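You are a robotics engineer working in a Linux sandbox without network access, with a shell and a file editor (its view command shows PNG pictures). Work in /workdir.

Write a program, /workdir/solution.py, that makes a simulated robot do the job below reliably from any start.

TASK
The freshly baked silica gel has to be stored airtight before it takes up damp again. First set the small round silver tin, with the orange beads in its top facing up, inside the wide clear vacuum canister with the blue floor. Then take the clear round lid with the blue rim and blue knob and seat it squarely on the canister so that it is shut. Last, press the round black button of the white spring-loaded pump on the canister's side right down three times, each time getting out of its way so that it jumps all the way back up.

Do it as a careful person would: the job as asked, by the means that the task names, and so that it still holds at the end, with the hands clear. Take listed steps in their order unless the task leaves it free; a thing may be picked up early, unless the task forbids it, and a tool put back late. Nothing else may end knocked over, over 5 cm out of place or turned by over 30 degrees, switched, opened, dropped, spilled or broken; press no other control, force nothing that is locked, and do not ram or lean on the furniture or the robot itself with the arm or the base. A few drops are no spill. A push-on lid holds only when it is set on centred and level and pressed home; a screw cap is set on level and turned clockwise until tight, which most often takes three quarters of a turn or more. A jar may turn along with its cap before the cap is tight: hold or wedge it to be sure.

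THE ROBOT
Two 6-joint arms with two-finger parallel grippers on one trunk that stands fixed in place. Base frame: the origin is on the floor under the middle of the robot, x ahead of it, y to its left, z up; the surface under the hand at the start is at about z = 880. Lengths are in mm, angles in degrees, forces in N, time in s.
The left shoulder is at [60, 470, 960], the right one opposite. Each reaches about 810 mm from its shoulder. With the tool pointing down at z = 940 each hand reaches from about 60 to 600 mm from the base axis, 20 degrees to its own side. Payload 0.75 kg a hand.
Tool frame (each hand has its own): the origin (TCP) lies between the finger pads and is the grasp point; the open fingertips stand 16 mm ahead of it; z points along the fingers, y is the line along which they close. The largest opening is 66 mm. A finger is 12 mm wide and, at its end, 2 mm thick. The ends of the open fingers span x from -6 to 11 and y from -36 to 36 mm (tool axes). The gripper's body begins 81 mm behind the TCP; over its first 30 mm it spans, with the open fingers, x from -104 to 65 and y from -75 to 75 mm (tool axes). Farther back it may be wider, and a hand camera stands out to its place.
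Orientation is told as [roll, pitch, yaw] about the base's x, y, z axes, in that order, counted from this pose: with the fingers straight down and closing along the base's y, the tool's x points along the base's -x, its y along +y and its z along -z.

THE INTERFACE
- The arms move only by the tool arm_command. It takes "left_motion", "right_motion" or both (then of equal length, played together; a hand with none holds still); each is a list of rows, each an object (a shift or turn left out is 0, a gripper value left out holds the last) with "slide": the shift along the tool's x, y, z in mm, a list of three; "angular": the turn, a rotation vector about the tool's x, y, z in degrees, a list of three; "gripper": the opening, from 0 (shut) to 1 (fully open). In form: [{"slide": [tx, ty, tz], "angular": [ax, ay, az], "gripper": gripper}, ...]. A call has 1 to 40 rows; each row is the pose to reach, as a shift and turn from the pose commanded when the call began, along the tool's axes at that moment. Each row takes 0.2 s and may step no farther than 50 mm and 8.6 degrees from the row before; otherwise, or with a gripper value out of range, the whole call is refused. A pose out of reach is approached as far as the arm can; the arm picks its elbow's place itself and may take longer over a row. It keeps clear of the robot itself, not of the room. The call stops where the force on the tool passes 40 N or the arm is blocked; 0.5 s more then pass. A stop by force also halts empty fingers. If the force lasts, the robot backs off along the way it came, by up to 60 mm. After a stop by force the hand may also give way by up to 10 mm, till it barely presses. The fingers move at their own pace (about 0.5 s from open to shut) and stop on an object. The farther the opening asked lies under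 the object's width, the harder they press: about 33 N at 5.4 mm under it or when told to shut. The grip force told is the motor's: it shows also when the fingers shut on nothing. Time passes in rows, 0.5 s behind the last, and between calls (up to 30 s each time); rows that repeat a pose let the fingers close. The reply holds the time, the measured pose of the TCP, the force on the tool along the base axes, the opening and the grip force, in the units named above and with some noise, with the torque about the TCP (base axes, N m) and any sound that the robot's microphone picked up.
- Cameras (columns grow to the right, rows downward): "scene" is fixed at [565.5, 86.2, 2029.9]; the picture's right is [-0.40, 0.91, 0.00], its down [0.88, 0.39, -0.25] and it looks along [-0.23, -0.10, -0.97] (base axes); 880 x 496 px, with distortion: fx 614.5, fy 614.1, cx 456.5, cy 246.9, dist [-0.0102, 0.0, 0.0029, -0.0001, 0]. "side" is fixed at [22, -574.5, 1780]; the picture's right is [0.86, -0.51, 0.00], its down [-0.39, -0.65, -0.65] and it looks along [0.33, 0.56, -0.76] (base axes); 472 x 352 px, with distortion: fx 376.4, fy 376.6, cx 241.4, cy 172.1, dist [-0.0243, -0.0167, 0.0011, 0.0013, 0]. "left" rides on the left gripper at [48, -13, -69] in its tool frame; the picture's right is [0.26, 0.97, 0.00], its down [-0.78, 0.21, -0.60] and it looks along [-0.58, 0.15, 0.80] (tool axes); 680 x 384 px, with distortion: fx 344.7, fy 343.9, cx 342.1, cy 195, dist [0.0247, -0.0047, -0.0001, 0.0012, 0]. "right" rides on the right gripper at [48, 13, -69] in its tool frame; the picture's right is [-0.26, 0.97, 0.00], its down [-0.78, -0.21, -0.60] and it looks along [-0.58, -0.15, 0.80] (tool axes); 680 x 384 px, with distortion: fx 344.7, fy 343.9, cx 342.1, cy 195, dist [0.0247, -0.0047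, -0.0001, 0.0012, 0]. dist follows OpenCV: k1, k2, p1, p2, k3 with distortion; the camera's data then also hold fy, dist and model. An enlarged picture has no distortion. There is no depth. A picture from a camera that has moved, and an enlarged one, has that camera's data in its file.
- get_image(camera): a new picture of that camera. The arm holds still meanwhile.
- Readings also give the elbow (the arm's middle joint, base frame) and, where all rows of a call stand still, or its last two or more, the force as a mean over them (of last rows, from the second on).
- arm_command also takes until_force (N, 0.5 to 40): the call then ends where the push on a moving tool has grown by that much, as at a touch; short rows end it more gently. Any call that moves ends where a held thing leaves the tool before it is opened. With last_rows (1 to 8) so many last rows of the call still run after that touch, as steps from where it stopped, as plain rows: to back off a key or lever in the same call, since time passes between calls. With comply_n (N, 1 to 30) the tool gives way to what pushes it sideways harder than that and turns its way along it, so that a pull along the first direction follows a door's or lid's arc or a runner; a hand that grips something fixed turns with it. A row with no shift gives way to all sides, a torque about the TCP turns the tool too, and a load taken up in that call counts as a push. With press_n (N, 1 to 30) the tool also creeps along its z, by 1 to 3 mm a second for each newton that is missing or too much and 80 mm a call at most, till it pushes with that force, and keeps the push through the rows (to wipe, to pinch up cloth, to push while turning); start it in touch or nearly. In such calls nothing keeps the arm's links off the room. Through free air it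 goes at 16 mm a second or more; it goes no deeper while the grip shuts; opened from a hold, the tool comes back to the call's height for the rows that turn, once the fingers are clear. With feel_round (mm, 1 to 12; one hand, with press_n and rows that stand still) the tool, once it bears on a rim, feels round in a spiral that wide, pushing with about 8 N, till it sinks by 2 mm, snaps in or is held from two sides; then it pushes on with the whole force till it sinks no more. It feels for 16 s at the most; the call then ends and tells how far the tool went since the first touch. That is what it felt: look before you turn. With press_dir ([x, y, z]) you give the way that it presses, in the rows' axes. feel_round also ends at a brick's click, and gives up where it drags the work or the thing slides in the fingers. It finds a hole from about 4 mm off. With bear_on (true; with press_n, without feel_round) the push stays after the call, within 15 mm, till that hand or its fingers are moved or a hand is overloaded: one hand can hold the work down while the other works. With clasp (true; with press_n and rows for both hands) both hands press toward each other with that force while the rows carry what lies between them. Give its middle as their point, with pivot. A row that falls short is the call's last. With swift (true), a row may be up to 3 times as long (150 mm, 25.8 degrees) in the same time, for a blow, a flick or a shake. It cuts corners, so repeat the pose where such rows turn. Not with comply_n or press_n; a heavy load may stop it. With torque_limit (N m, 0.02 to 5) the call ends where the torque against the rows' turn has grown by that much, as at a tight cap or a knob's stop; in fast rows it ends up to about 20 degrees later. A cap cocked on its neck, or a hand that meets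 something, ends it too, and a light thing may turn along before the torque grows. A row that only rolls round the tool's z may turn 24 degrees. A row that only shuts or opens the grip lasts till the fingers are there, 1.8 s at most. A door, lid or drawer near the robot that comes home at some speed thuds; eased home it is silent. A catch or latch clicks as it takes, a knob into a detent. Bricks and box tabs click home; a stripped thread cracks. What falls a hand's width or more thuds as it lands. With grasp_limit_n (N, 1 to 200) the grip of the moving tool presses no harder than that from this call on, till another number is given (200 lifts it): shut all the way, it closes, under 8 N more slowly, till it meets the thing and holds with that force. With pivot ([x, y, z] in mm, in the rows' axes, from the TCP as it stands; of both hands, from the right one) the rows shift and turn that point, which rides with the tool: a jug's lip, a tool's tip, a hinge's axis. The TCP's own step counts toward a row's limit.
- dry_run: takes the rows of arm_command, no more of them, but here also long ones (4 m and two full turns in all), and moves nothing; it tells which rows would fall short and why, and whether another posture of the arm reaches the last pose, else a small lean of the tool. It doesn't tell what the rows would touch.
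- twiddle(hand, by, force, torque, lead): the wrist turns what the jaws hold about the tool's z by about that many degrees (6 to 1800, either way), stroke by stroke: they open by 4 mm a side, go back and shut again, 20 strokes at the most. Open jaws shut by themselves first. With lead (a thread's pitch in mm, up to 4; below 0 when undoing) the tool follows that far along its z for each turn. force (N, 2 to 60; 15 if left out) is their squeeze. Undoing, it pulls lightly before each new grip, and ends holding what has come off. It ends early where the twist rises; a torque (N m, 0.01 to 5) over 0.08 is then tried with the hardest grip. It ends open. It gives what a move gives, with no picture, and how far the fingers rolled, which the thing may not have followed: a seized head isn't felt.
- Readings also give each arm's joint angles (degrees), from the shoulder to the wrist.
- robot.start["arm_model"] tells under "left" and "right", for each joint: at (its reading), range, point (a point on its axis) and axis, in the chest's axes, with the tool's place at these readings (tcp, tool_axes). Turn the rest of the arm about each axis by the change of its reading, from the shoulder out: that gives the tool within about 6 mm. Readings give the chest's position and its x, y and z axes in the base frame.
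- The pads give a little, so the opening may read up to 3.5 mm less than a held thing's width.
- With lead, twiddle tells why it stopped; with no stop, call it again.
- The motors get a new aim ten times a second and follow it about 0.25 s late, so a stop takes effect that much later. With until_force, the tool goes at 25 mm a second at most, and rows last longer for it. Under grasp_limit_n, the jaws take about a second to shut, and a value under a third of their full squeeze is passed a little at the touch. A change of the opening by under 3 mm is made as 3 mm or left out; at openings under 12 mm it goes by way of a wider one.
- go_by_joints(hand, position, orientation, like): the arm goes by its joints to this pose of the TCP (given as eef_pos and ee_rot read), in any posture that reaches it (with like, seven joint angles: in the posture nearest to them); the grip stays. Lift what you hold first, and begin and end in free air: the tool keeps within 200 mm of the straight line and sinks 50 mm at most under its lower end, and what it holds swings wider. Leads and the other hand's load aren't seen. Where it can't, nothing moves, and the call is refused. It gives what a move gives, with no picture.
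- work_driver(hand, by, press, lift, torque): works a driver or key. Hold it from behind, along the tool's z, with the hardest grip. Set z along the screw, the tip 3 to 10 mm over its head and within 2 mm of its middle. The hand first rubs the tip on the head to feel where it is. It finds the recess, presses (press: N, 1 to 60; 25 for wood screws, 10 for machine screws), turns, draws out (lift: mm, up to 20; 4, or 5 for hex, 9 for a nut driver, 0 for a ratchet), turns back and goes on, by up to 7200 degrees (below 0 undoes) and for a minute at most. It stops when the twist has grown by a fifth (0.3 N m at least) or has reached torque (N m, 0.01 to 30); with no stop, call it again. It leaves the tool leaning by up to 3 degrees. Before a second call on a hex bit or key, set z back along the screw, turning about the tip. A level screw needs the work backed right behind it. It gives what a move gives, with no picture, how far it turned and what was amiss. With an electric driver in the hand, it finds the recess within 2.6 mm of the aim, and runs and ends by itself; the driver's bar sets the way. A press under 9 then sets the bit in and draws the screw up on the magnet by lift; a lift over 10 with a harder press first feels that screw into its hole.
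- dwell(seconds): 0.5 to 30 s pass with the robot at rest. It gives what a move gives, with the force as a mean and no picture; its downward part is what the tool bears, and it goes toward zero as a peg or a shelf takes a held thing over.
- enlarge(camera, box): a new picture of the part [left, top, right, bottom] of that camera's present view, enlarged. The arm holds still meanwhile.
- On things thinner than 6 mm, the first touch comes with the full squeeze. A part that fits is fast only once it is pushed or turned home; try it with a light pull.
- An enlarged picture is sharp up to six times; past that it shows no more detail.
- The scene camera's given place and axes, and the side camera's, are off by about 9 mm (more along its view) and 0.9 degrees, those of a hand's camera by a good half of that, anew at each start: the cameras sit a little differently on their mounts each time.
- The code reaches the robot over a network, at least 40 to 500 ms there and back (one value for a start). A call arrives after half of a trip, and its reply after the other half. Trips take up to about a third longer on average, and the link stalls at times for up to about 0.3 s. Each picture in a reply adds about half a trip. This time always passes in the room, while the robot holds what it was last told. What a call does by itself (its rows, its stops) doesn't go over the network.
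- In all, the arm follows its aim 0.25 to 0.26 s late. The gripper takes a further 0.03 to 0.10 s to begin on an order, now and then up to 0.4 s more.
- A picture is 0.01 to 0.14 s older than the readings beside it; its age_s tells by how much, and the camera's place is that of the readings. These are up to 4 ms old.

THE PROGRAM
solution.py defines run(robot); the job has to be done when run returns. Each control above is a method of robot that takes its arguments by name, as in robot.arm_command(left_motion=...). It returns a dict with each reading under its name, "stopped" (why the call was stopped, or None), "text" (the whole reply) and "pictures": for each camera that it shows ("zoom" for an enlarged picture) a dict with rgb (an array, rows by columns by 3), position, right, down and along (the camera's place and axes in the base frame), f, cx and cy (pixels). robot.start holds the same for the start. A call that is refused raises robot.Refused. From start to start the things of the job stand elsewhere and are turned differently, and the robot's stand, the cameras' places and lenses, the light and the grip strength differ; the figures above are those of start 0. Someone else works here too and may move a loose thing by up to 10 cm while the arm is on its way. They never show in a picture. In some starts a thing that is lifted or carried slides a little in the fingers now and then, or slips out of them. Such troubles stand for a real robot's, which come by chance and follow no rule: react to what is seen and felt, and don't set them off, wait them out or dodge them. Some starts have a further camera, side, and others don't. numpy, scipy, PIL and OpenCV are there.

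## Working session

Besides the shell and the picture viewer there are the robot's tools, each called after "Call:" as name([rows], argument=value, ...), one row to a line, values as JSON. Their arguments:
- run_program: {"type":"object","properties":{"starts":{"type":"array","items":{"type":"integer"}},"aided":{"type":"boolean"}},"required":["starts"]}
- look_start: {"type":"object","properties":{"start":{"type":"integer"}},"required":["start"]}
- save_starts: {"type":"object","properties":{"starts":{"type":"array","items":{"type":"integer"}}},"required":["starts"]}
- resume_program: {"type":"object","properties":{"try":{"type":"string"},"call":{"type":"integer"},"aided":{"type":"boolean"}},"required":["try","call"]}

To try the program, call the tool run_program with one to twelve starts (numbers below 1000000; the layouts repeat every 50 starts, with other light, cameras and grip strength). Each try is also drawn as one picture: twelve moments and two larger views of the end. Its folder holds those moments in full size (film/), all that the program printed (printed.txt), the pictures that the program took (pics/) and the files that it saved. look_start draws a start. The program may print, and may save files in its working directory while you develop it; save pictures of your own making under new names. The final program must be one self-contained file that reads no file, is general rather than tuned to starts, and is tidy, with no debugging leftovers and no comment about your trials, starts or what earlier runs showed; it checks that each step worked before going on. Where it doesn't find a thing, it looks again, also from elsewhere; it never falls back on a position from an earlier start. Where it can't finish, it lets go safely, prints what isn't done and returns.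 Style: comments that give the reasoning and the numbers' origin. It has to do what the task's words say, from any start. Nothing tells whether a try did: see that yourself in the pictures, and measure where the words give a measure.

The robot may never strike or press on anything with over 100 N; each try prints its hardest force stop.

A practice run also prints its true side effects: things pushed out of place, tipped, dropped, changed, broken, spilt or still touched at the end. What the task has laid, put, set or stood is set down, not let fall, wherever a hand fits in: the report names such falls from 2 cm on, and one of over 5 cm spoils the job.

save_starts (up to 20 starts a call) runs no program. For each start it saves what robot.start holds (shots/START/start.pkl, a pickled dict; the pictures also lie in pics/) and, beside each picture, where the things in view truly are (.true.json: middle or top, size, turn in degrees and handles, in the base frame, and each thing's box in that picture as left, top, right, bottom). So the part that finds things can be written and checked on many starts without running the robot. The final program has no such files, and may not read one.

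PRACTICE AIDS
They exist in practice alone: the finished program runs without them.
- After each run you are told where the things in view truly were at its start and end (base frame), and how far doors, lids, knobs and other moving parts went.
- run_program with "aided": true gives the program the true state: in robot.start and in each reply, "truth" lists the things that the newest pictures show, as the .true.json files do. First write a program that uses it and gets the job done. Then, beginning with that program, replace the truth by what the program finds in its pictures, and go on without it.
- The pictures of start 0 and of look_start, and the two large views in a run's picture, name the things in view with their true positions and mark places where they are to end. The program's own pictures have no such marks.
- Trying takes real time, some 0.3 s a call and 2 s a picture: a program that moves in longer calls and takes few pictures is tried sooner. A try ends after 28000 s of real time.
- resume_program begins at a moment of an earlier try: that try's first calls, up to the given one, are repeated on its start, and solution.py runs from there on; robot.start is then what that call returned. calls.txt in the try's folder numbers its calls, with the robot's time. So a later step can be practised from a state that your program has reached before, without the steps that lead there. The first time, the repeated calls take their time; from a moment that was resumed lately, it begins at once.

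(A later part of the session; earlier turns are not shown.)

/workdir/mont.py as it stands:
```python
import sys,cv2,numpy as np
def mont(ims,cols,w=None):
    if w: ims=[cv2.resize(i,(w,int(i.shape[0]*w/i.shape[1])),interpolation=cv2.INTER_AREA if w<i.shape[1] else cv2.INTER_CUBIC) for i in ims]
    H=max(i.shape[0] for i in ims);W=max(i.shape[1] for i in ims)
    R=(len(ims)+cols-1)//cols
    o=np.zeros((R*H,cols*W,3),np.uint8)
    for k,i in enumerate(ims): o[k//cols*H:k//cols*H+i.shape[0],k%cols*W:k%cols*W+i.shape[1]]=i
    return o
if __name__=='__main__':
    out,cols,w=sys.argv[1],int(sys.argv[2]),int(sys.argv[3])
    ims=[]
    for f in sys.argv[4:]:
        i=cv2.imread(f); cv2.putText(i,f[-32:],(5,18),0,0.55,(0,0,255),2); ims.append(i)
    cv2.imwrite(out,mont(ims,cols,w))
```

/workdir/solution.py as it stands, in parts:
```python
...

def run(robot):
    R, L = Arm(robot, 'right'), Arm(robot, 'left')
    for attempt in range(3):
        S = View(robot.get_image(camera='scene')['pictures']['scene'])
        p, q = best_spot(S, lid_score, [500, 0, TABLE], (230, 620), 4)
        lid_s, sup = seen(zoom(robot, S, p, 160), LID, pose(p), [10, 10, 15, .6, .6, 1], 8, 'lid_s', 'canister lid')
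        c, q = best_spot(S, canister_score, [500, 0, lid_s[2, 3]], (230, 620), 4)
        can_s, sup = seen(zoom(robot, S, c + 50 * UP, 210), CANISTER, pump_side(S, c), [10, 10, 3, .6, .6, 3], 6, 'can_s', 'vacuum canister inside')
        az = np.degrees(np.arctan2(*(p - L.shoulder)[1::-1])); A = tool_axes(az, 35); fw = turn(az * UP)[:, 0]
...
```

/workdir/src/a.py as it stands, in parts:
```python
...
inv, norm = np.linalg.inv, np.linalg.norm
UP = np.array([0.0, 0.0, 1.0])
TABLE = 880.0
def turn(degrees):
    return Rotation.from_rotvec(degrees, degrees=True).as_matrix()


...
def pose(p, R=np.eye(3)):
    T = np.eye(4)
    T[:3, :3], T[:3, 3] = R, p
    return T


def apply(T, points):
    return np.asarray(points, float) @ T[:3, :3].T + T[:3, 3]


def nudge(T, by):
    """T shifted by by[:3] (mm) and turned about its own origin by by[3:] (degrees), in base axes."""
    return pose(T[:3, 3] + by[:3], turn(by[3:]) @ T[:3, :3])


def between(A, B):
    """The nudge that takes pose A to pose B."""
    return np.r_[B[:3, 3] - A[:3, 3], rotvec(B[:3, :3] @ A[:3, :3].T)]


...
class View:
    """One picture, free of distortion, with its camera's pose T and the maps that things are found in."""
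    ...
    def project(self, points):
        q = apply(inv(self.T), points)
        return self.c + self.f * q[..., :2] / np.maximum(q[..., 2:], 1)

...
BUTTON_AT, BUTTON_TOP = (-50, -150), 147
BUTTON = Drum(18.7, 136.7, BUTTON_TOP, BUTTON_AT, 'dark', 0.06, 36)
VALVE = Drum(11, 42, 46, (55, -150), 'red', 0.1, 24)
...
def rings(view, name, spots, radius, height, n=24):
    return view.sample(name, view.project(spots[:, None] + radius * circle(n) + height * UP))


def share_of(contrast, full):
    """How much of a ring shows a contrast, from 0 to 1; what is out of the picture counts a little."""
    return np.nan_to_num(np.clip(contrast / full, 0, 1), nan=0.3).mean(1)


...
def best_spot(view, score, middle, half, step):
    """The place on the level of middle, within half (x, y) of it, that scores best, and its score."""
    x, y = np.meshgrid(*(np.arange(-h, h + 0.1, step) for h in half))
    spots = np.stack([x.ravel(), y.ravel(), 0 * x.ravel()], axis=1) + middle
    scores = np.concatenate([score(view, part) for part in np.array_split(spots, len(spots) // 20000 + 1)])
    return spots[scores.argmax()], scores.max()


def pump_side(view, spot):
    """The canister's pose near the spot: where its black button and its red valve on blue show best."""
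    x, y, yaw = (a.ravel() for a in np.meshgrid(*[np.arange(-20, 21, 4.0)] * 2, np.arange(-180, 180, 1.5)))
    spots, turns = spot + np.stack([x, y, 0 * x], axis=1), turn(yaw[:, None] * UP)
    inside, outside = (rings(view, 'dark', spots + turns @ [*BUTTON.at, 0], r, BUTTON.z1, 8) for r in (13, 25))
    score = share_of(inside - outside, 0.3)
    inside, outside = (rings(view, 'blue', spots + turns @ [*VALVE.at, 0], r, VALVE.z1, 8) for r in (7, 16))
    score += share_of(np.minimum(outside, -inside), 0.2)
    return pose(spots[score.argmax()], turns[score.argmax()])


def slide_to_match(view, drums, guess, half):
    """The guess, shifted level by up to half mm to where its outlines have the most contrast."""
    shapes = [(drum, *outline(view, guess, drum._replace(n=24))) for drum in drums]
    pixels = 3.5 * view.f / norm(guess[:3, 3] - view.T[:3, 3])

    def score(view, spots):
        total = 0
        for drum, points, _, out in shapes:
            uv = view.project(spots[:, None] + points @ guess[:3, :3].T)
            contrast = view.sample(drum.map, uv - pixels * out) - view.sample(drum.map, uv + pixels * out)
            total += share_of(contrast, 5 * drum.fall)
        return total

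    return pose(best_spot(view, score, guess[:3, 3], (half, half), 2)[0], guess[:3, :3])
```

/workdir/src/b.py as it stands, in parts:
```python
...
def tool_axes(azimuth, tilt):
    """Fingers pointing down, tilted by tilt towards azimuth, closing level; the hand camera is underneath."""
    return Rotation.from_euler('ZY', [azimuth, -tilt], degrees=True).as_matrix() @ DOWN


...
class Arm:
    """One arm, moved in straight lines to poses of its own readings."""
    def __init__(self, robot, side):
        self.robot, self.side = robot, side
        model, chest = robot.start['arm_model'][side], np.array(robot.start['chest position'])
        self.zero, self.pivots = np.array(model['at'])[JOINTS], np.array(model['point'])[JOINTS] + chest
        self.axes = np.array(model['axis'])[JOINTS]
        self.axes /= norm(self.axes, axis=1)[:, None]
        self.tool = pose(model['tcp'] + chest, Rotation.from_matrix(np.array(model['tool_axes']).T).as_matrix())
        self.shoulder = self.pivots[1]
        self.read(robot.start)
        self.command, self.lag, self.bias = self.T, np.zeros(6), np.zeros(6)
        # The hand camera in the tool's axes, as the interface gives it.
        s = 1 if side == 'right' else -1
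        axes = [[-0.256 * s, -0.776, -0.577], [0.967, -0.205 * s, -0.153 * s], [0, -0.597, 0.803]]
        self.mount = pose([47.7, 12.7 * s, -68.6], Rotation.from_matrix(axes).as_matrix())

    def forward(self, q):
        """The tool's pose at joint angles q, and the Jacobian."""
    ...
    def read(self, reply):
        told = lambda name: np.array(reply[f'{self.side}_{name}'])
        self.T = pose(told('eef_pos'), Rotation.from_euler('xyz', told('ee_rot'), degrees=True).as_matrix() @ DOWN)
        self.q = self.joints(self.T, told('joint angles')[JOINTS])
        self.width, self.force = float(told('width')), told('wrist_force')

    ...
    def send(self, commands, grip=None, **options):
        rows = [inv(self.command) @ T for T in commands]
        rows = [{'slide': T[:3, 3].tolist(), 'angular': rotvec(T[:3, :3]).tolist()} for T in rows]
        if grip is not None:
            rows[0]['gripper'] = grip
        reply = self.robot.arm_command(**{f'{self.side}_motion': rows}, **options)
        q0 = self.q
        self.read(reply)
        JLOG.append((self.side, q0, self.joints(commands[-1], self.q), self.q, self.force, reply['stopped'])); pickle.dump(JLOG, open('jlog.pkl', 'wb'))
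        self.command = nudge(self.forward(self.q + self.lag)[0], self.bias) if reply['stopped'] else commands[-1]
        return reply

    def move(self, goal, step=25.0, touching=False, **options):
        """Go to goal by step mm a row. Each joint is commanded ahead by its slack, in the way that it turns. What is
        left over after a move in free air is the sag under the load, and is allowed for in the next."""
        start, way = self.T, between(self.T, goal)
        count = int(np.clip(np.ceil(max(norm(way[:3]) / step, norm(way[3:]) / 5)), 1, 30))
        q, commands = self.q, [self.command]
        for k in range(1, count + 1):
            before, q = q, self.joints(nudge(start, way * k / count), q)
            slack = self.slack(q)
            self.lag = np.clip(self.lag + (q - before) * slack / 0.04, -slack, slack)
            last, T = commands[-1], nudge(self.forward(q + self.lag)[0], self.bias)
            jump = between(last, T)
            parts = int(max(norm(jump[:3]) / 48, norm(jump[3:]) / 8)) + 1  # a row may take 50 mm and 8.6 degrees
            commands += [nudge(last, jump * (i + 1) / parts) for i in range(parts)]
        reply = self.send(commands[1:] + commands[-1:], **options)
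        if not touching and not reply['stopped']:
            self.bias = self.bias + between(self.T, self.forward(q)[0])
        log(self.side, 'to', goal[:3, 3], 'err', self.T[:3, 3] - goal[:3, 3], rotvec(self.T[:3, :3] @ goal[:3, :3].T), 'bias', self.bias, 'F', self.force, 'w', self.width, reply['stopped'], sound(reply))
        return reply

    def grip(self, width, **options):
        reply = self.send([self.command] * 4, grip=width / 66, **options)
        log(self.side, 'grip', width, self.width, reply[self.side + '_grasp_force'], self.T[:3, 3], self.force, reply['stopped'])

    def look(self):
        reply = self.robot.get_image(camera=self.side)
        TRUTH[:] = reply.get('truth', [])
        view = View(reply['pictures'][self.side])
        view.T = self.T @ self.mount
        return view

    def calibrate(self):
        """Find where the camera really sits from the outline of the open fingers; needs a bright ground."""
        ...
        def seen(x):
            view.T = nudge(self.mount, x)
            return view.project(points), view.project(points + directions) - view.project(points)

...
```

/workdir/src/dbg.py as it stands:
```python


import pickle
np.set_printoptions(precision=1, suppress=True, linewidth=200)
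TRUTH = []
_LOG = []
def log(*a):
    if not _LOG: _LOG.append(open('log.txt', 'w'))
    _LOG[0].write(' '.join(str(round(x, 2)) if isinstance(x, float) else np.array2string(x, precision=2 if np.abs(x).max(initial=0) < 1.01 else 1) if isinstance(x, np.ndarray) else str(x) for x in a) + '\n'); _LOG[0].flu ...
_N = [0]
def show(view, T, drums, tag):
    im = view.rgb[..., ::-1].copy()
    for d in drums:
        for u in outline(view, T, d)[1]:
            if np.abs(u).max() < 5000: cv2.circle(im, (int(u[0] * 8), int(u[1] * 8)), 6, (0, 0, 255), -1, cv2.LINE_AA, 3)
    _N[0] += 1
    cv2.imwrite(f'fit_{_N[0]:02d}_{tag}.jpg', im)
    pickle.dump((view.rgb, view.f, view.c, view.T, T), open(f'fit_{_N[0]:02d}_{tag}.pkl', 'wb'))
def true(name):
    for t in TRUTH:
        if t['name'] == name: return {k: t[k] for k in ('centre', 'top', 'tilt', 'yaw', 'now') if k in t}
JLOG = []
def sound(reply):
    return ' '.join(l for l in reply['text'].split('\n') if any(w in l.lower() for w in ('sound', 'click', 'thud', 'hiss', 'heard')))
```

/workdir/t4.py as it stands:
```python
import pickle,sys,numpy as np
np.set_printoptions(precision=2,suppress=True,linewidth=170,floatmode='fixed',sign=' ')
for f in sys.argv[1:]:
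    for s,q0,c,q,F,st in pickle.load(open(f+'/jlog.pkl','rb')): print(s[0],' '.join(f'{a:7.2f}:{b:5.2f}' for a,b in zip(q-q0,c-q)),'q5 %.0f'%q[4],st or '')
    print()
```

View /workdir/v/a.png

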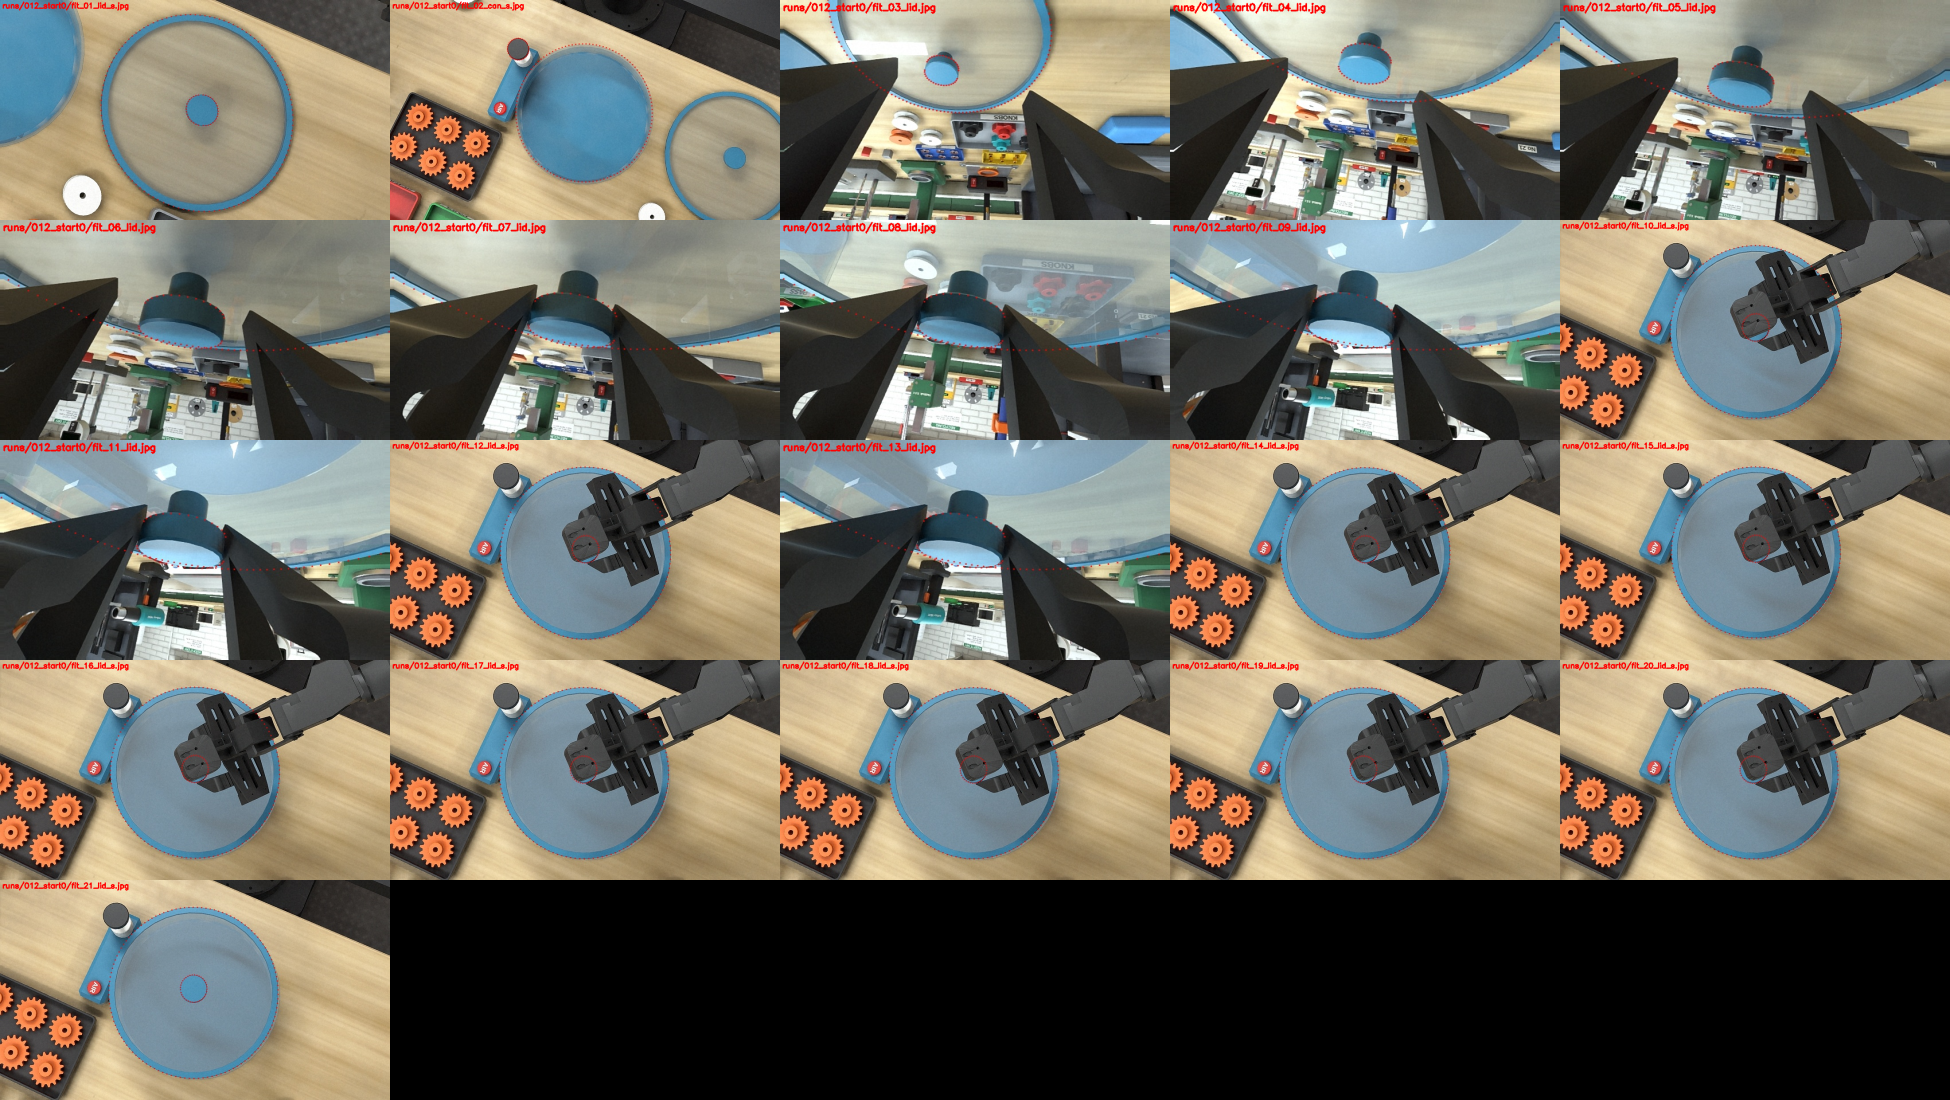

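```bash
cd /workdir && tail -5 runs/012_start0/calls.txt && python3 - <<'EOF'
s=open('exp.py').read()
open('exph.py','w').write(s[:s.index('def run(')])
open('exp_lid.py','w').write(s[s.index('def run('):])
EOF
cat > exp.py <<'EOF'
def run(robot):
    R = Arm(robot, 'right')
    S = View(robot.get_image(camera='scene')['pictures']['scene'])
    c, q = best_spot(S, canister_score, [500, 0, TABLE], (230, 620), 4)
    can = pump_side(S, c); log(c, q, can[:3, 3])
    p = apply(can, [*BUTTON_AT, BUTTON_TOP])
    az = np.degrees(np.arctan2(*(p - R.shoulder)[1::-1])); A = tool_axes(az, 25); fw = turn(az * UP)[:, 0]
    R.move(pose(p - 90 * fw + 90 * UP, tool_axes(az, 15)), step=35)
    R.calibrate()
    v = R.look()
    B = [BUTTON._replace(at=(0, 0), z0=BUTTON.z0 - BUTTON_TOP, z1=0)]
    b, sup = seen(v, B, slide_to_match(v, B, pose(p), 45), [10, 10, 10, 2, 2, 1], 10, 'button', 'vacuum pump')
    at = lambda back, up: pose(b[:3, 3] - back * fw + up * UP - A @ [5, 0, 16], A)
    for back, up in ((25, 40), (0, 20)):
        R.move(at(back, up))
        b, sup = seen(R.look(), B, b, [3, 3, 3, 1, 1, 1], 6, 'button', 'vacuum pump')
    R.grip(0)
    for k in range(3):
        R.move(at(0, 10))
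        seen(R.look(), B, b, [3, 3, 3, 1, 1, 1], 6, 'button', 'vacuum pump')
        bias = R.bias.copy()
        for down in (15, 30, 45, 50, 50, 52, 54, 55):
            r = R.move(at(0, -down), step=12)
            v = R.look(); log('depth', (at(0, 0)[:3, 3] - R.T[:3, 3]), true('vacuum pump'), true('canister lid'), true('vacuum canister inside'))
            if r['stopped']: break
        show(v, b, B, 'down')
        R.bias = bias
        R.move(at(0, 20), step=30)
        v = R.look(); show(v, b, B, 'up'); log(true('vacuum pump'))
        r = robot.enlarge(camera='side', box=[180, 120, 330, 232])
    R.grip(66)
    R.move(pose([420, -330, 1060], tool_axes(40, 20)))
    v = R.look(); show(v, b, B, 'gauge')
EOF
cat src/a.py src/b.py src/dbg.py exph.py exp.py > solution.py
```

```text
37 37.6 s enlarge
38 39.5 s arm_command
39 41.4 s arm_command
40 44.8 s arm_command
41 45.0 s enlarge
```

Call:
resume_program(try="012_start0", call=40, aided=true)

```text
start 0: the program crashed; ended at 97 s after 49 calls; force stops 1, the hardest at 55 N; side effects: none; picture: runs/013_start0/film.png
truly, at the start (base frame, mm): silica gel tin middle [356.0, -266.0, 891.0], turned 155.0 degrees; vacuum canister inside top [490.0, 60.0, 886.0], turned 0.0 degrees; canister lid middle [450.0, 350.0, 898.0], turned 90.0 degrees; vacuum canister middle [490.0, 37.0, 922.0], turned 0.0 degrees; vacuum pump middle [440.0, -90.0, 1014.0], slid to -0.0 (shut 0.0, open 45.0); glue dauber middle [610.0, -480.0, 928.0], turned -90.0 degrees; filament spool middle [710.0, -499.0, 1169.0], turned -180.0 degrees; spiral vase middle [620.0, -350.0, 940.0], turned -43.0 degrees; star knob middle [618.0, 502.0, 897.0], turned 68.0 degrees; star knob middle [620.0, 441.0,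 897.0], turned 36.0 degrees; star knob middle [619.0, 377.0, 897.0], turned 31.0 degrees; glue tin middle [610.0, -570.0, 885.0], turned 90.0 degrees; parts tray middle [650.0, 440.0, 889.0], turned -90.0 degrees; plate sponge middle [605.0, 670.0, 894.0]
truly, at the end (base frame, mm): silica gel tin middle [356.0, -266.0, 891.0], turned 155.0 degrees; vacuum canister inside top [489.0, 60.0, 886.0], turned 0.0 degrees; canister lid middle [489.0, 55.0, 983.0], turned 63.0 degrees; vacuum canister middle [489.0, 37.0, 922.0], turned 0.0 degrees; vacuum pump middle [440.0, -91.0, 1014.0], slid to -0.0 (shut 0.0, open 45.0); air valve middle [545.0, -90.0, 922.0], slid to -0.0 (shut 0.0, open 2.0); printed gear middle [623.0, -108.0, 893.0], turned 162.0 degrees; assembly bench drawer three middle [485.0, -184.0, 764.0], slid to 0.0 (shut 0.0, open 380.0); printed gear middle [623.0, -170.0, 893.0], turned 75.0 degrees; belt pulley middle [610.0, 250.0, 889.0], turned -79.0 degrees; assembly bench drawer two middle [485.0, 284.0, 764.0], slid to 0.0 (shut 0.0, open 380.0); parts tray middle [655.0, -170.0, 889.0], turned -90.0 degrees; printed gear middle [688.0, -109.0, 893.0], turned 28.0 degrees; printed gear middle [623.0, -232.0, 893.0], turned -35.0 degrees; printed gear middle [687.0, -170.0, 893.0], turned -78.0 degrees; belt pulley middle [685.0, 215.0, 889.0], turned 174.0 degrees
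truly, parts that move: vacuum pump slides from 0 (shut) to 45 (open) mm: -0 at the start, -0 to -0 on the way, -0 at the end; assembly bench drawer two slides from 0 (shut) to 380 (open) mm: 0 at the start, 0 to 0 on the way, 0 at the end; printer twenty-one power switch turns from -9 (shut) to 9 (open) degrees: 9 at the start, 9 to 9 on the way, 9 at the end; air valve slides from 0 (shut) to 2 (open) mm: -0 at the start, -0 to -0 on the way, -0 at the end; assembly bench drawer three slides from 0 (shut) to 380 (open) mm: 0 at the start, 0 to 0 on the way, 0 at the end
Traceback (most recent call last):
  File "solution.py", line 429, in run
    R.move(at(0, 20), step=30)
    ~~~~~~^^^^^^^^^^^^^^^^^^^^
  File "solution.py", line 324, in move
    reply = self.send(commands[1:] + commands[-1:], **options)
  File "solution.py", line 303, in send
    reply = self.robot.arm_command(**{f'{self.side}_motion': rows}, **options)
Refused: the rows must be a list of 1 to 40 entries
```

```bash
cd /workdir && cat runs/013_start0/log.txt; tail -12 runs/013_start0/calls.txt; python3 t4.py runs/013_start0 runs/012_start0; python3 mont.py v/a.png 3 500 runs/013_start*/fit_*.jpg
```

```text
[730. 304. 880.] 0.3 [710. 284. 880.]
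right to [ 704.9  362.8 1117. ] err [-355.  -430.5   17.5] [-11.8  -0.1  -4. ] bias [-3.1 -5.9 13.9  1.8 -0.5  0. ] F [2.9 4.1 2.2] w 66.0 None 
right mount [ 0.3 -2.5 -9.   0.3 -0.3  0.2] 0.91
button [ 715.  389. 1027.] [0. 0. 0.] [0.] {'centre': [440.0, -91.0, 1014.0], 'now': -0.0}
right to [ 698.3  367.5 1083.6] err [-365.  -427.6    6.6] [-26.4  10.9  -7.7] bias [-3.6 -6.5 27.3  3.5 -1.6  0.1] F [5.5 8.9 1.9] w 66.0 None 
button [ 715.  389. 1027.] [0. 0. 0.] [0.] {'centre': [440.0, -91.0, 1014.0], 'now': -0.0}
right to [ 713.6  387.2 1063.6] err [-389.2 -459.8   -3.9] [-35.1  15.6  -8.1] bias [ 54.2 -60.8 -43.2 -10.    8.2 -10.8] F [1.2 2.9 4.9] w 66.0 None 
button [ 715.  389. 1027.] [0. 0. 0.] [0.] {'centre': [440.0, -91.0, 1014.0], 'now': -0.0}
right grip 0 0.0 25.9 [ 324.   -73.4 1055.9] [5.2 8.7 7.5] None
right to [ 713.6  387.2 1053.6] err [-389.9 -460.9   -4.7] [-37.2  16.6  -8.3] bias [ 104.9 -119.8 -113.7  -26.2   20.2  -21.7] F [1.3 2.7 5.5] w 0.0 None 
button [ 715.  389. 1027.] [0. 0. 0.] [0.] {'centre': [440.0, -91.0, 1014.0], 'now': -0.0}
right to [ 713.6  387.2 1028.6] err [-390.2 -461.9   16.6] [-37.8  17.   -8.4] bias [ 163.5 -171.7 -159.2  -35.6   27.8  -31.7] F [3.7 7.5 8.8] w 0.0 None 
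depth [390.2 461.9  -1.6] {'centre': [440.0, -91.0, 1014.0], 'now': -0.0} {'centre': [489.0, 55.0, 983.0], 'tilt': 0, 'yaw': 63.0} {'top': [489.0, 60.0, 886.0], 'yaw': 0.0}
right to [ 713.6  387.2 1013.6] err [-389.9 -461.7   30. ] [-38.1  16.9  -8.4] bias [ 224.3 -221.5 -205.   -43.8   34.9  -42.1] F [-5.5 -8.7 -1.3] w 0.0 None 
depth [389.9 461.7   0. ] {'centre': [440.0, -91.0, 1014.0], 'now': -0.0} {'centre': [489.0, 55.0, 983.0], 'tilt': 0, 'yaw': 63.0} {'top': [489.0, 60.0, 886.0], 'yaw': 0.0}
right to [713.6 387.2 998.6] err [-390.8 -461.4   42.6] [-38.2  17.3  -8.3] bias [ 287.8 -271.  -247.6  -51.4   41.   -52.4] F [2.9 6.  6.5] w 0.0 None 
depth [390.8 461.4   2.4] {'centre': [440.0, -91.0, 1014.0], 'now': -0.0} {'centre': [489.0, 55.0, 983.0], 'tilt': 0, 'yaw': 63.0} {'top': [489.0, 60.0, 886.0], 'yaw': 0.0}
right to [713.6 387.2 993.6] err [-390.6 -461.5   46.8] [-38.4  17.3  -8.3] bias [ 351.5 -318.8 -288.   -57.9   46.9  -62.9] F [2.1 5.9 6.2] w 0.0 None 
depth [390.6 461.5   3.2] {'centre': [440.0, -91.0, 1014.0], 'now': -0.0} {'centre': [489.0, 55.0, 983.0], 'tilt': 0, 'yaw': 63.0} {'top': [489.0, 60.0, 886.0], 'yaw': 0.0}
right to [713.6 387.2 993.6] err [-390.5 -461.2   45.4] [-38.5  17.4  -8.2] bias [ 415.3 -366.8 -327.3  -64.3   52.5  -73.3] F [-11.1 -19.3  -7.2] w 0.0 None 
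depth [390.5 461.2   4.6] {'centre': [440.0, -91.0, 1014.0], 'now': -0.0} {'centre': [489.0, 55.0, 983.0], 'tilt': 0, 'yaw': 63.0} {'top': [489.0, 60.0, 886.0], 'yaw': 0.0}
right to [713.6 387.2 991.6] err [-391.  -461.1   46.9] [-38.6  17.5  -8.2] bias [ 479.5 -415.4 -368.7  -71.    58.5  -83.8] F [-12.4 -22.   -9.9] w 0.0 None 
depth [391.  461.1   5.1] {'centre': [440.0, -91.0, 1014.0], 'now': -0.0} {'centre': [489.0, 55.0, 983.0], 'tilt': 0, 'yaw': 63.0} {'top': [489.0, 60.0, 886.0], 'yaw': 0.0}
right to [713.6 387.2 989.6] err [-391.5 -460.6   48.1] [-38.8  17.5  -8.2] bias [ 544.8 -464.4 -408.5  -77.3   64.2  -94.4] F [-4.3 -7.8 -0.7] w 0.0 None 
depth [391.5 460.6   5.9] {'centre': [440.0, -91.0, 1014.0], 'now': -0.0} {'centre': [489.0, 55.0, 983.0], 'tilt': 0, 'yaw': 63.0} {'top': [489.0, 60.0, 886.0], 'yaw': 0.0}
right to [713.6 387.2 988.6] err [-392.1 -460.7   44.1] [-39.3  17.8  -8.1] bias [ 609.2 -513.9 -446.9  -84.1   70.  -105. ] F [-4.7 -9.9 -3.8] w 0.0 None 
depth [392.1 460.7  10.9] {'centre': [440.0, -91.0, 1014.0], 'now': -0.0} {'centre': [489.0, 55.0, 983.0], 'tilt': 0, 'yaw': 63.0} {'top': [489.0, 60.0, 886.0], 'yaw': 0.0}
right to [ 713.6  387.2 1063.6] err [-399.8 -538.3 -166.6] [-26.3  -7.1   6.2] bias [ 104.9 -119.8 -113.7  -26.2   20.2  -21.7] F [ -6.5 -12.3  -1. ] w 0.0 stopped in row 6 (right hand): the force on the tool passed its limit at 55 N (the readings are from after the stop); the commanded pose is now the measured one 
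{'centre': [440.0, -91.0, 1014.0], 'now': -0.0}
right to [ 713.6  387.2 1053.6] err [-362.7 -373.3  -74. ] [-27.9   3.3   5.3] bias [ 172.6 -165.3 -279.3  -28.4   25.5  -64.2] F [-1.6 -1.2  1.9] w 0.0 None 
button [ 715.  389. 1027.] [0. 0. 0.] [0.] {'centre': [440.0, -91.0, 1014.0], 'now': -0.0}
right to [ 713.6  387.2 1028.6] err [-362.8 -374.2  -50.6] [-28.    4.1   5.6] bias [ 189.7 -182.7 -295.6  -26.4   26.1  -88.5] F [ -7.  -11.9  -1.9] w 0.0 None 
depth [362.8 374.2  65.6] {'centre': [440.0, -91.0, 1014.0], 'now': -0.0} {'centre': [489.0, 55.0, 983.0], 'tilt': 0, 'yaw': 63.0} {'top': [489.0, 60.0, 886.0], 'yaw': 0.0}
right to [ 713.6  387.2 1013.6] err [-364.  -374.6  -38.9] [-28.1   5.1   5.6] bias [ 197.3 -196.2 -316.3  -24.3   30.2 -113.3] F [1.1 3.  4.4] w 0.0 None 
depth [364.  374.6  68.9] {'centre': [440.0, -91.0, 1014.0], 'now': -0.0} {'centre': [489.0, 55.0, 983.0], 'tilt': 0, 'yaw': 63.0} {'top': [489.0, 60.0, 886.0], 'yaw': 0.0}
right to [713.6 387.2 998.6] err [-363.7 -375.   -25.3] [-28.    5.6   5.7] bias [ 201.4 -210.1 -341.8  -22.5   37.7 -136.6] F [1.  5.  4.3] w 0.0 None 
depth [363.7 375.   70.3] {'centre': [440.0, -91.0, 1014.0], 'now': -0.0} {'centre': [489.0, 55.0, 983.0], 'tilt': 0, 'yaw': 63.0} {'top': [489.0, 60.0, 886.0], 'yaw': 0.0}
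right to [713.6 387.2 993.6] err [-364.5 -376.2  -19.7] [-28.3   5.8   5.7] bias [ 218.2 -230.2 -365.8  -23.5   37.9 -157.8] F [ -5.8 -11.3  -1.1] w 0.0 None 
depth [364.5 376.2  69.7] {'centre': [440.0, -91.0, 1014.0], 'now': -0.0} {'centre': [489.0, 55.0, 983.0], 'tilt': 0, 'yaw': 63.0} {'top': [489.0, 60.0, 886.0], 'yaw': 0.0}
right to [713.6 387.2 993.6] err [-364.4 -376.1  -20. ] [-28.3   5.8   5.7] bias [ 223.9 -244.2 -389.3  -21.8   44.8 -178.7] F [ -6.2 -10.2  -0.2] w 0.0 None 
depth [364.4 376.1  70. ] {'centre': [440.0, -91.0, 1014.0], 'now': -0.0} {'centre': [489.0, 55.0, 983.0], 'tilt': 0, 'yaw': 63.0} {'top': [489.0, 60.0, 886.0], 'yaw': 0.0}
right to [713.6 387.2 991.6] err [-364.3 -376.1  -18. ] [-28.3   5.8   5.7] bias [ 230.4 -258.9 -413.5  -20.7   51.3 -198. ] F [-4.9 -9.8  0. ] w 0.0 None 
depth [364.3 376.1  70. ] {'centre': [440.0, -91.0, 1014.0], 'now': -0.0} {'centre': [489.0, 55.0, 983.0], 'tilt': 0, 'yaw': 63.0} {'top': [489.0, 60.0, 886.0], 'yaw': 0.0}
right to [713.6 387.2 989.6] err [-364.3 -376.1  -16. ] [-28.3   5.8   5.6] bias [ 233.9 -272.1 -439.   -18.4   59.6 -222.5] F [-4.2 -7.6 -0.3] w 0.0 None 
depth [364.3 376.1  70. ] {'centre': [440.0, -91.0, 1014.0], 'now': -0.0} {'centre': [489.0, 55.0, 983.0], 'tilt': 0, 'yaw': 63.0} {'top': [489.0, 60.0, 886.0], 'yaw': 0.0}
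right to [713.6 387.2 988.6] err [-364.3 -376.1  -20.9] [-28.8   6.2   5.4] bias [ 248.3 -292.7 -457.6  -19.2   60.6 -242.6] F [-3.8 -8.1 -2.4] w 0.0 None 
depth [364.3 376.1  75.9] {'centre': [440.0, -91.0, 1014.0], 'now': -0.0} {'centre': [489.0, 55.0, 983.0], 'tilt': 0, 'yaw': 63.0} {'top': [489.0, 60.0, 886.0], 'yaw': 0.0}
77 88.5 s arm_command
78 88.7 s get_image
79 90.0 s arm_command
80 90.3 s get_image
81 91.6 s arm_command
82 91.8 s get_image
83 93.1 s arm_command
84 93.4 s get_image
85 94.7 s arm_command
86 94.9 s get_image
87 96.2 s arm_command
88 96.4 s get_image
r   57.49:-0.16   59.28:-4.12  -77.78: 6.58   -9.61: 0.91   12.83:-3.35    2.80: 0.63 q5 122 
r    2.11:-0.00    0.15:-3.48    9.66: 2.93    0.07: 0.47   -0.83:-1.60    5.77: 0.23 q5 121 
r    0.02:-10.41    2.05: 6.90    3.65: 0.70   -0.08: 0.83    4.31: 6.46    0.06:-0.35 q5 125 
r    0.02:-10.43    0.13: 6.77    0.69: 0.01   -0.08: 0.91    0.03: 6.43    0.02:-0.37 q5 125 
r   -0.00:-19.82    0.93:40.00   -0.05:-16.99   -0.03:-16.23    0.59:39.63    0.10:-16.23 q5 126 
r   -0.04:-28.54   -0.05:40.00    1.00:-17.99    0.06:-24.86   -0.20:40.00    0.17:-23.03 q5 126 
r    0.05:-36.65    0.10:40.00    0.17:-18.16   -0.17:-23.63   -0.14:40.00   -0.04:-23.88 q5 126 
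r    0.00:-43.79    0.02:40.00    0.49:-18.65    0.34:-22.70   -0.16:40.00    0.09:-25.01 q5 125 
r    0.00:-50.11    0.05:40.00    0.09:-18.75   -0.08:-21.53   -0.03:40.00   -0.05:-25.23 q5 125 
r   -0.01:-55.75    0.26:40.00   -0.17:-18.58    0.04:-20.00    0.10:40.00   -0.02:-25.34 q5 125 
r    0.04:-61.09   -0.02:40.00    0.16:-18.73    0.05:-20.00   -0.03:40.00    0.07:-26.79 q5 125 
r    0.09:-66.30    0.33:40.00   -0.40:-18.33   -0.06:-20.00    0.30:40.00   -0.00:-28.54 q5 126 
r    0.03:-71.72   -0.09:40.00    1.30:-19.62    0.15:-20.00   -0.59:40.00    0.15:-29.82 q5 125 
r    1.31:-30.45  -31.55:92.72   79.62:-99.25  -15.63:-7.76  -71.23:100.00    3.22:-24.44 q5 54 stopped in row 6 (right hand): the force on the tool passed its limit at 55 N (the readings are from after the stop); the commanded pose is now the measured one
r    2.31:-25.77   42.90:20.00  -92.45: 3.21   11.67:-4.81   54.48:20.00  -13.62:20.00 q5 108 
r   -0.28:-33.27    0.62: 0.00   -1.01: 4.22    0.69:13.13    0.81: 0.00   -0.34:52.42 q5 109 
r   -0.16:-41.71    0.57:20.00   -0.57: 4.79    0.73:20.00    0.61:20.00    0.16:20.00 q5 110 
r   -0.22:-46.30    0.08:20.00    0.05: 4.74    0.53:20.00    0.03: 9.14   -0.05:20.00 q5 110 
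r    0.01:-45.43   -0.29:20.00    0.47:-5.73    0.01:42.30    0.15: 7.18    0.09:60.00 q5 110 
r   -0.00:-50.92    0.09:37.13   -0.11: 4.38   -0.00:39.59    0.02:-16.63   -0.01:120.00 q5 110 
r   -0.01:-70.99    0.10:125.61   -0.20:-5.42   -0.01:101.23    0.09:41.23   -0.03:-143.73 q5 110 
r   -0.00:-52.59    0.15:37.20   -0.30:22.11   -0.01:58.66    0.16:-60.24    0.07:-207.94 q5 110 
r   -0.01:-55.38    0.60:40.09    0.00:22.74    0.04:70.68    0.03:-68.35    0.20:-202.09 q5 110 

l   15.12: 0.13   -3.10: 0.42   29.82: 0.46   -0.21: 0.21  -46.42:-0.60   -0.39: 0.11 q5 62 
l    3.07:-0.06    7.09: 0.48   12.04: 0.21   -0.42: 0.12  -34.78:-0.29    4.21: 0.22 q5 28 
l   -1.68: 0.02    7.03: 0.56   -0.56:-0.69    1.18:-0.55   -6.26:-0.27   -2.19: 0.63 q5 21 
l    0.08: 0.19    6.82: 0.59   -3.10:-0.71   -1.12:-0.09   -3.49:-0.62    0.31: 0.34 q5 18 
l    0.17: 0.02    0.11: 0.48   -0.04:-0.67   -1.31: 1.22   -0.36:-0.27    1.80:-1.47 q5 17 
l    0.09: 0.11  -10.06:-1.34  -15.45:-0.49    1.04: 0.15   25.79:-0.51   -0.97: 0.07 q5 43 
l   27.06:-0.08   35.63: 0.06  -41.51:-1.77    0.06: 0.73    6.29: 0.55   -1.96:-0.32 q5 50 
l   -0.55:-0.28    0.03:-2.61    1.00:-0.41    1.41: 0.68   -1.55:-0.31   -0.89:-0.12 q5 48 
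l   -0.03: 0.16   -0.46:-2.38    2.00:-0.32    0.10: 0.40   -2.65: 0.13   -0.03: 0.26 q5 45 
l    0.12: 0.11    0.04: 0.16    0.25: 0.23   -0.12: 0.38    0.10:-0.38    0.92:-0.58 q5 45 
l   -0.02:-0.02    0.03: 0.29    0.21: 0.74    0.09: 0.39   -0.84:-0.41   -0.18:-0.63 q5 45 
l    0.04:-0.12   -0.08: 0.54    0.43: 1.01   -0.34: 0.68   -1.04:-0.24    0.26:-0.92 q5 44 
l   -0.11:-0.10   -0.28: 1.00    0.77: 0.91    0.44: 0.46   -1.20: 0.10   -0.35:-0.60 q5 42 
l    0.02: 0.07   -0.33: 1.53    0.83: 0.74   -0.11: 0.38   -1.20: 0.45    0.16:-0.77 q5 41 
l    0.06: 0.12    0.05: 1.69    0.02: 1.36   -0.22: 0.61   -0.27:-0.13    0.21:-1.00 q5 41 
l   -0.33: 0.45    0.71: 0.98    0.08: 1.28    0.01: 0.60    0.22:-0.35   -0.49:-0.51 q5 41 
l    0.18:-0.32  -11.89:-1.95    4.96: 0.28   -0.25: 0.62    6.43: 0.07    0.26:-0.20 q5 48 
l  -44.41:-0.20  -30.75:-0.94    3.54:-0.14    1.63:-0.16   64.13: 0.06   -0.95:-0.27 q5 112 
```

View /workdir/v/a.png

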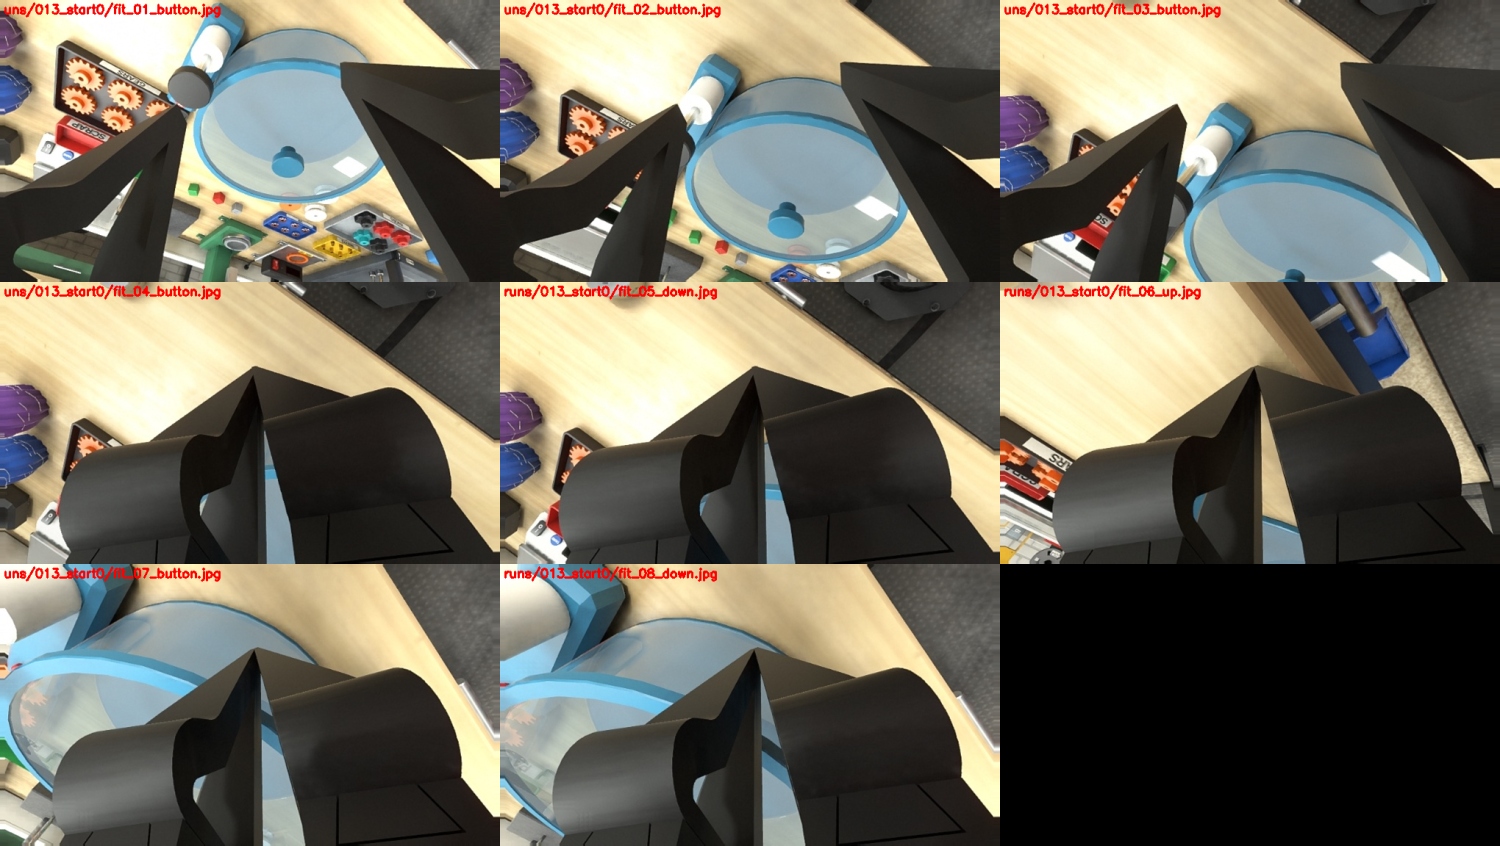

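```bash
cd /workdir && python3 - <<'EOF'
s=open('src/b.py').read()
s=s.replace("self.command = nudge(self.forward(self.q + self.lag)[0], self.bias) if reply['stopped'] else commands[-1]",
"self.command = self.T if reply['stopped'] else commands[-1]  # a stop sets the command to the reading")
s=s.replace("self.bias = self.bias + between(self.T, self.forward(q)[0])","self.bias = np.clip(self.bias + between(self.T, self.forward(q)[0]), -self.sag, self.sag)")
s=s.replace("self.command, self.lag, self.bias = self.T, np.zeros(6), np.zeros(6)","self.command, self.lag, self.bias = self.T, np.zeros(6), np.zeros(6)\n        self.sag = np.repeat([120, 10], 3)")
s=s.replace("""        start, way = self.T, between(self.T, goal)
""","""        if norm(apply(goal, [0, 0, -200]) - self.shoulder) > 603:
            raise ValueError('reach')
        start, way = self.T, between(self.T, goal)
""")
open('src/b.py','w').write(s)
s=open('src/a.py').read()
a=s.index('def pump_side'); b=s.index('def slide_to_match')
s=s[:a]+'''def valve_score(view, spots):
    """A red dot on blue."""
    inside, outside = (rings(view, 'blue', spots, r, VALVE.z1, 10) for r in (7, 16))
    return share_of(np.minimum(outside, -inside), 0.15)


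def round_the_valve(view, valve):
    """The canister's pose, given the spot under its valve: the turn at which its block and its button show."""
    turns = turn(np.arange(-180, 180.0)[:, None] * UP)
    at = lambda x, y: valve + turns @ [x - VALVE.at[0], y - VALVE.at[1], 0]
    inside, outside = (rings(view, 'dark', at(*BUTTON.at), r, BUTTON.z1, 16) for r in (13, 25))
    score = share_of(inside - outside, 0.3) + share_of(rings(view, 'blue', at(10, -150), 16, 40), 0.15)
    return pose(at(0, 0)[score.argmax()], turns[score.argmax()])


'''+s[b:]
open('src/a.py','w').write(s)
EOF
cat > exp.py <<'EOF'
def run(robot):
    R = Arm(robot, 'right')
    S = View(robot.get_image(camera='scene')['pictures']['scene'])
    c, q = best_spot(S, valve_score, [500, 0, TABLE], (230, 620), 3)
    can = round_the_valve(S, c); log(c, q, can[:3, 3])
    p = apply(can, [*BUTTON_AT, BUTTON_TOP])
    az = np.degrees(np.arctan2(*(p - R.shoulder)[1::-1])); A = tool_axes(az, 25); fw = turn(az * UP)[:, 0]
    R.move(pose(p - 90 * fw + 90 * UP, tool_axes(az, 15)), step=35)
    R.calibrate()
    v = R.look()
    B = [BUTTON._replace(at=(0, 0), z0=BUTTON.z0 - BUTTON_TOP, z1=0)]
    b, sup = seen(v, B, slide_to_match(v, B, pose(p), 45), [10, 10, 10, 2, 2, 1], 10, 'button', 'vacuum pump')
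    at = lambda back, up: pose(b[:3, 3] - back * fw + up * UP - A @ [5, 0, 16], A)
    for back, up in ((25, 40), (0, 20)):
        R.move(at(back, up))
        b, sup = seen(R.look(), B, b, [3, 3, 3, 1, 1, 1], 6, 'button', 'vacuum pump')
    assert sup[0] > 0.5
    R.grip(0)
    for k in range(3):
        R.move(at(0, 10))
        seen(R.look(), B, b, [3, 3, 3, 1, 1, 1], 6, 'button', 'vacuum pump')
        bias = R.bias.copy()
        for down in (15, 30, 45, 50, 50, 52, 54, 55):
            r = R.move(at(0, -down), step=12)
            v = R.look(); log('depth', (at(0, 0)[:3, 3] - R.T[:3, 3]), true('vacuum pump'), true('vacuum canister inside'))
            if r['stopped']: break
        show(v, b, B, 'down')
        R.bias = bias
        R.move(at(0, 20), step=30)
        v = R.look(); show(v, b, B, 'up'); log(true('vacuum pump'))
        u = View(robot.start['pictures'].get('side') or robot.get_image(camera='side')['pictures']['side']).project(p + [40, -20, -120]) if k == 0 else u
        r = robot.enlarge(camera='side', box=[int(u[0]) - 40, int(u[1]) - 30, int(u[0]) + 40, int(u[1]) + 30]); show(View(r['pictures']['zoom']), b, [], 'gauge')
    R.grip(66)
    R.move(pose([420, -330, 1060], tool_axes(40, 20)))
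    v = R.look(); show(v, b, B, 'gauge')
EOF
cat src/a.py src/b.py src/dbg.py exph.py exp.py > solution.py
```

```text
(no output)
```

Call:
resume_program(try="012_start0", call=40, aided=true)

```text
start 0: the program ran to its end; ended at 104 s after 68 calls; force stops 3, the hardest at 46 N; side effects: none; picture: runs/014_start0/film.png
truly, at the start (base frame, mm): silica gel tin middle [356.0, -266.0, 891.0], turned 155.0 degrees; vacuum canister inside top [490.0, 60.0, 886.0], turned 0.0 degrees; canister lid middle [450.0, 350.0, 898.0], turned 90.0 degrees; vacuum canister middle [490.0, 37.0, 922.0], turned 0.0 degrees; vacuum pump middle [440.0, -90.0, 1014.0], slid to -0.0 (shut 0.0, open 45.0); glue dauber middle [610.0, -480.0, 928.0], turned -90.0 degrees; filament spool middle [710.0, -499.0, 1169.0], turned -180.0 degrees; spiral vase middle [620.0, -350.0, 940.0], turned -43.0 degrees; star knob middle [618.0, 502.0, 897.0], turned 68.0 degrees; star knob middle [620.0, 441.0, 897.0], turned 36.0 degrees; star knob middle [619.0, 377.0, 897.0], turned 31.0 degrees; glue tin middle [610.0, -570.0, 885.0], turned 90.0 degrees; parts tray middle [650.0, 440.0, 889.0], turned -90.0 degrees; plate sponge middle [605.0, 670.0, 894.0]
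truly, at the end (base frame, mm): silica gel tin middle [356.0, -266.0, 891.0], turned 155.0 degrees; canister lid middle [492.0, 57.0, 983.0], turned 64.0 degrees; vacuum canister middle [492.0, 39.0, 922.0], turned 1.0 degrees; vacuum pump middle [444.0, -88.0, 1014.0], slid to -0.0 (shut 0.0, open 45.0); spiral vase middle [620.0, -350.0, 940.0], turned -43.0 degrees; glue dauber middle [610.0, -480.0, 928.0], turned -90.0 degrees; printed gear middle [623.0, -232.0, 893.0], turned -35.0 degrees; air valve middle [549.0, -87.0, 922.0], slid to -0.0 (shut 0.0, open 2.0); printed gear middle [623.0, -170.0, 893.0], turned 75.0 degrees; spiral vase middle [720.0, -340.0, 940.0], turned -77.0 degrees; printed gear middle [686.0, -235.0, 893.0], turned 105.0 degrees; parts tray middle [655.0, -170.0, 889.0], turned -90.0 degrees; assembly bench drawer three middle [485.0, -184.0, 764.0], slid to 0.0 (shut 0.0, open 380.0); filament spool middle [710.0, -499.0, 1169.0], turned -180.0 degrees; printed gear middle [623.0, -108.0, 893.0], turned 162.0 degrees; glue tin middle [610.0, -570.0, 885.0], turned 90.0 degrees
truly, parts that move: vacuum pump slides from 0 (shut) to 45 (open) mm: -0 at the start, -0 to 45 on the way, -0 at the end; air valve slides from 0 (shut) to 2 (open) mm: -0 at the start, -0 to -0 on the way, -0 at the end; assembly bench drawer three slides from 0 (shut) to 380 (open) mm: 0 at the start, 0 to 0 on the way, 0 at the end
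```

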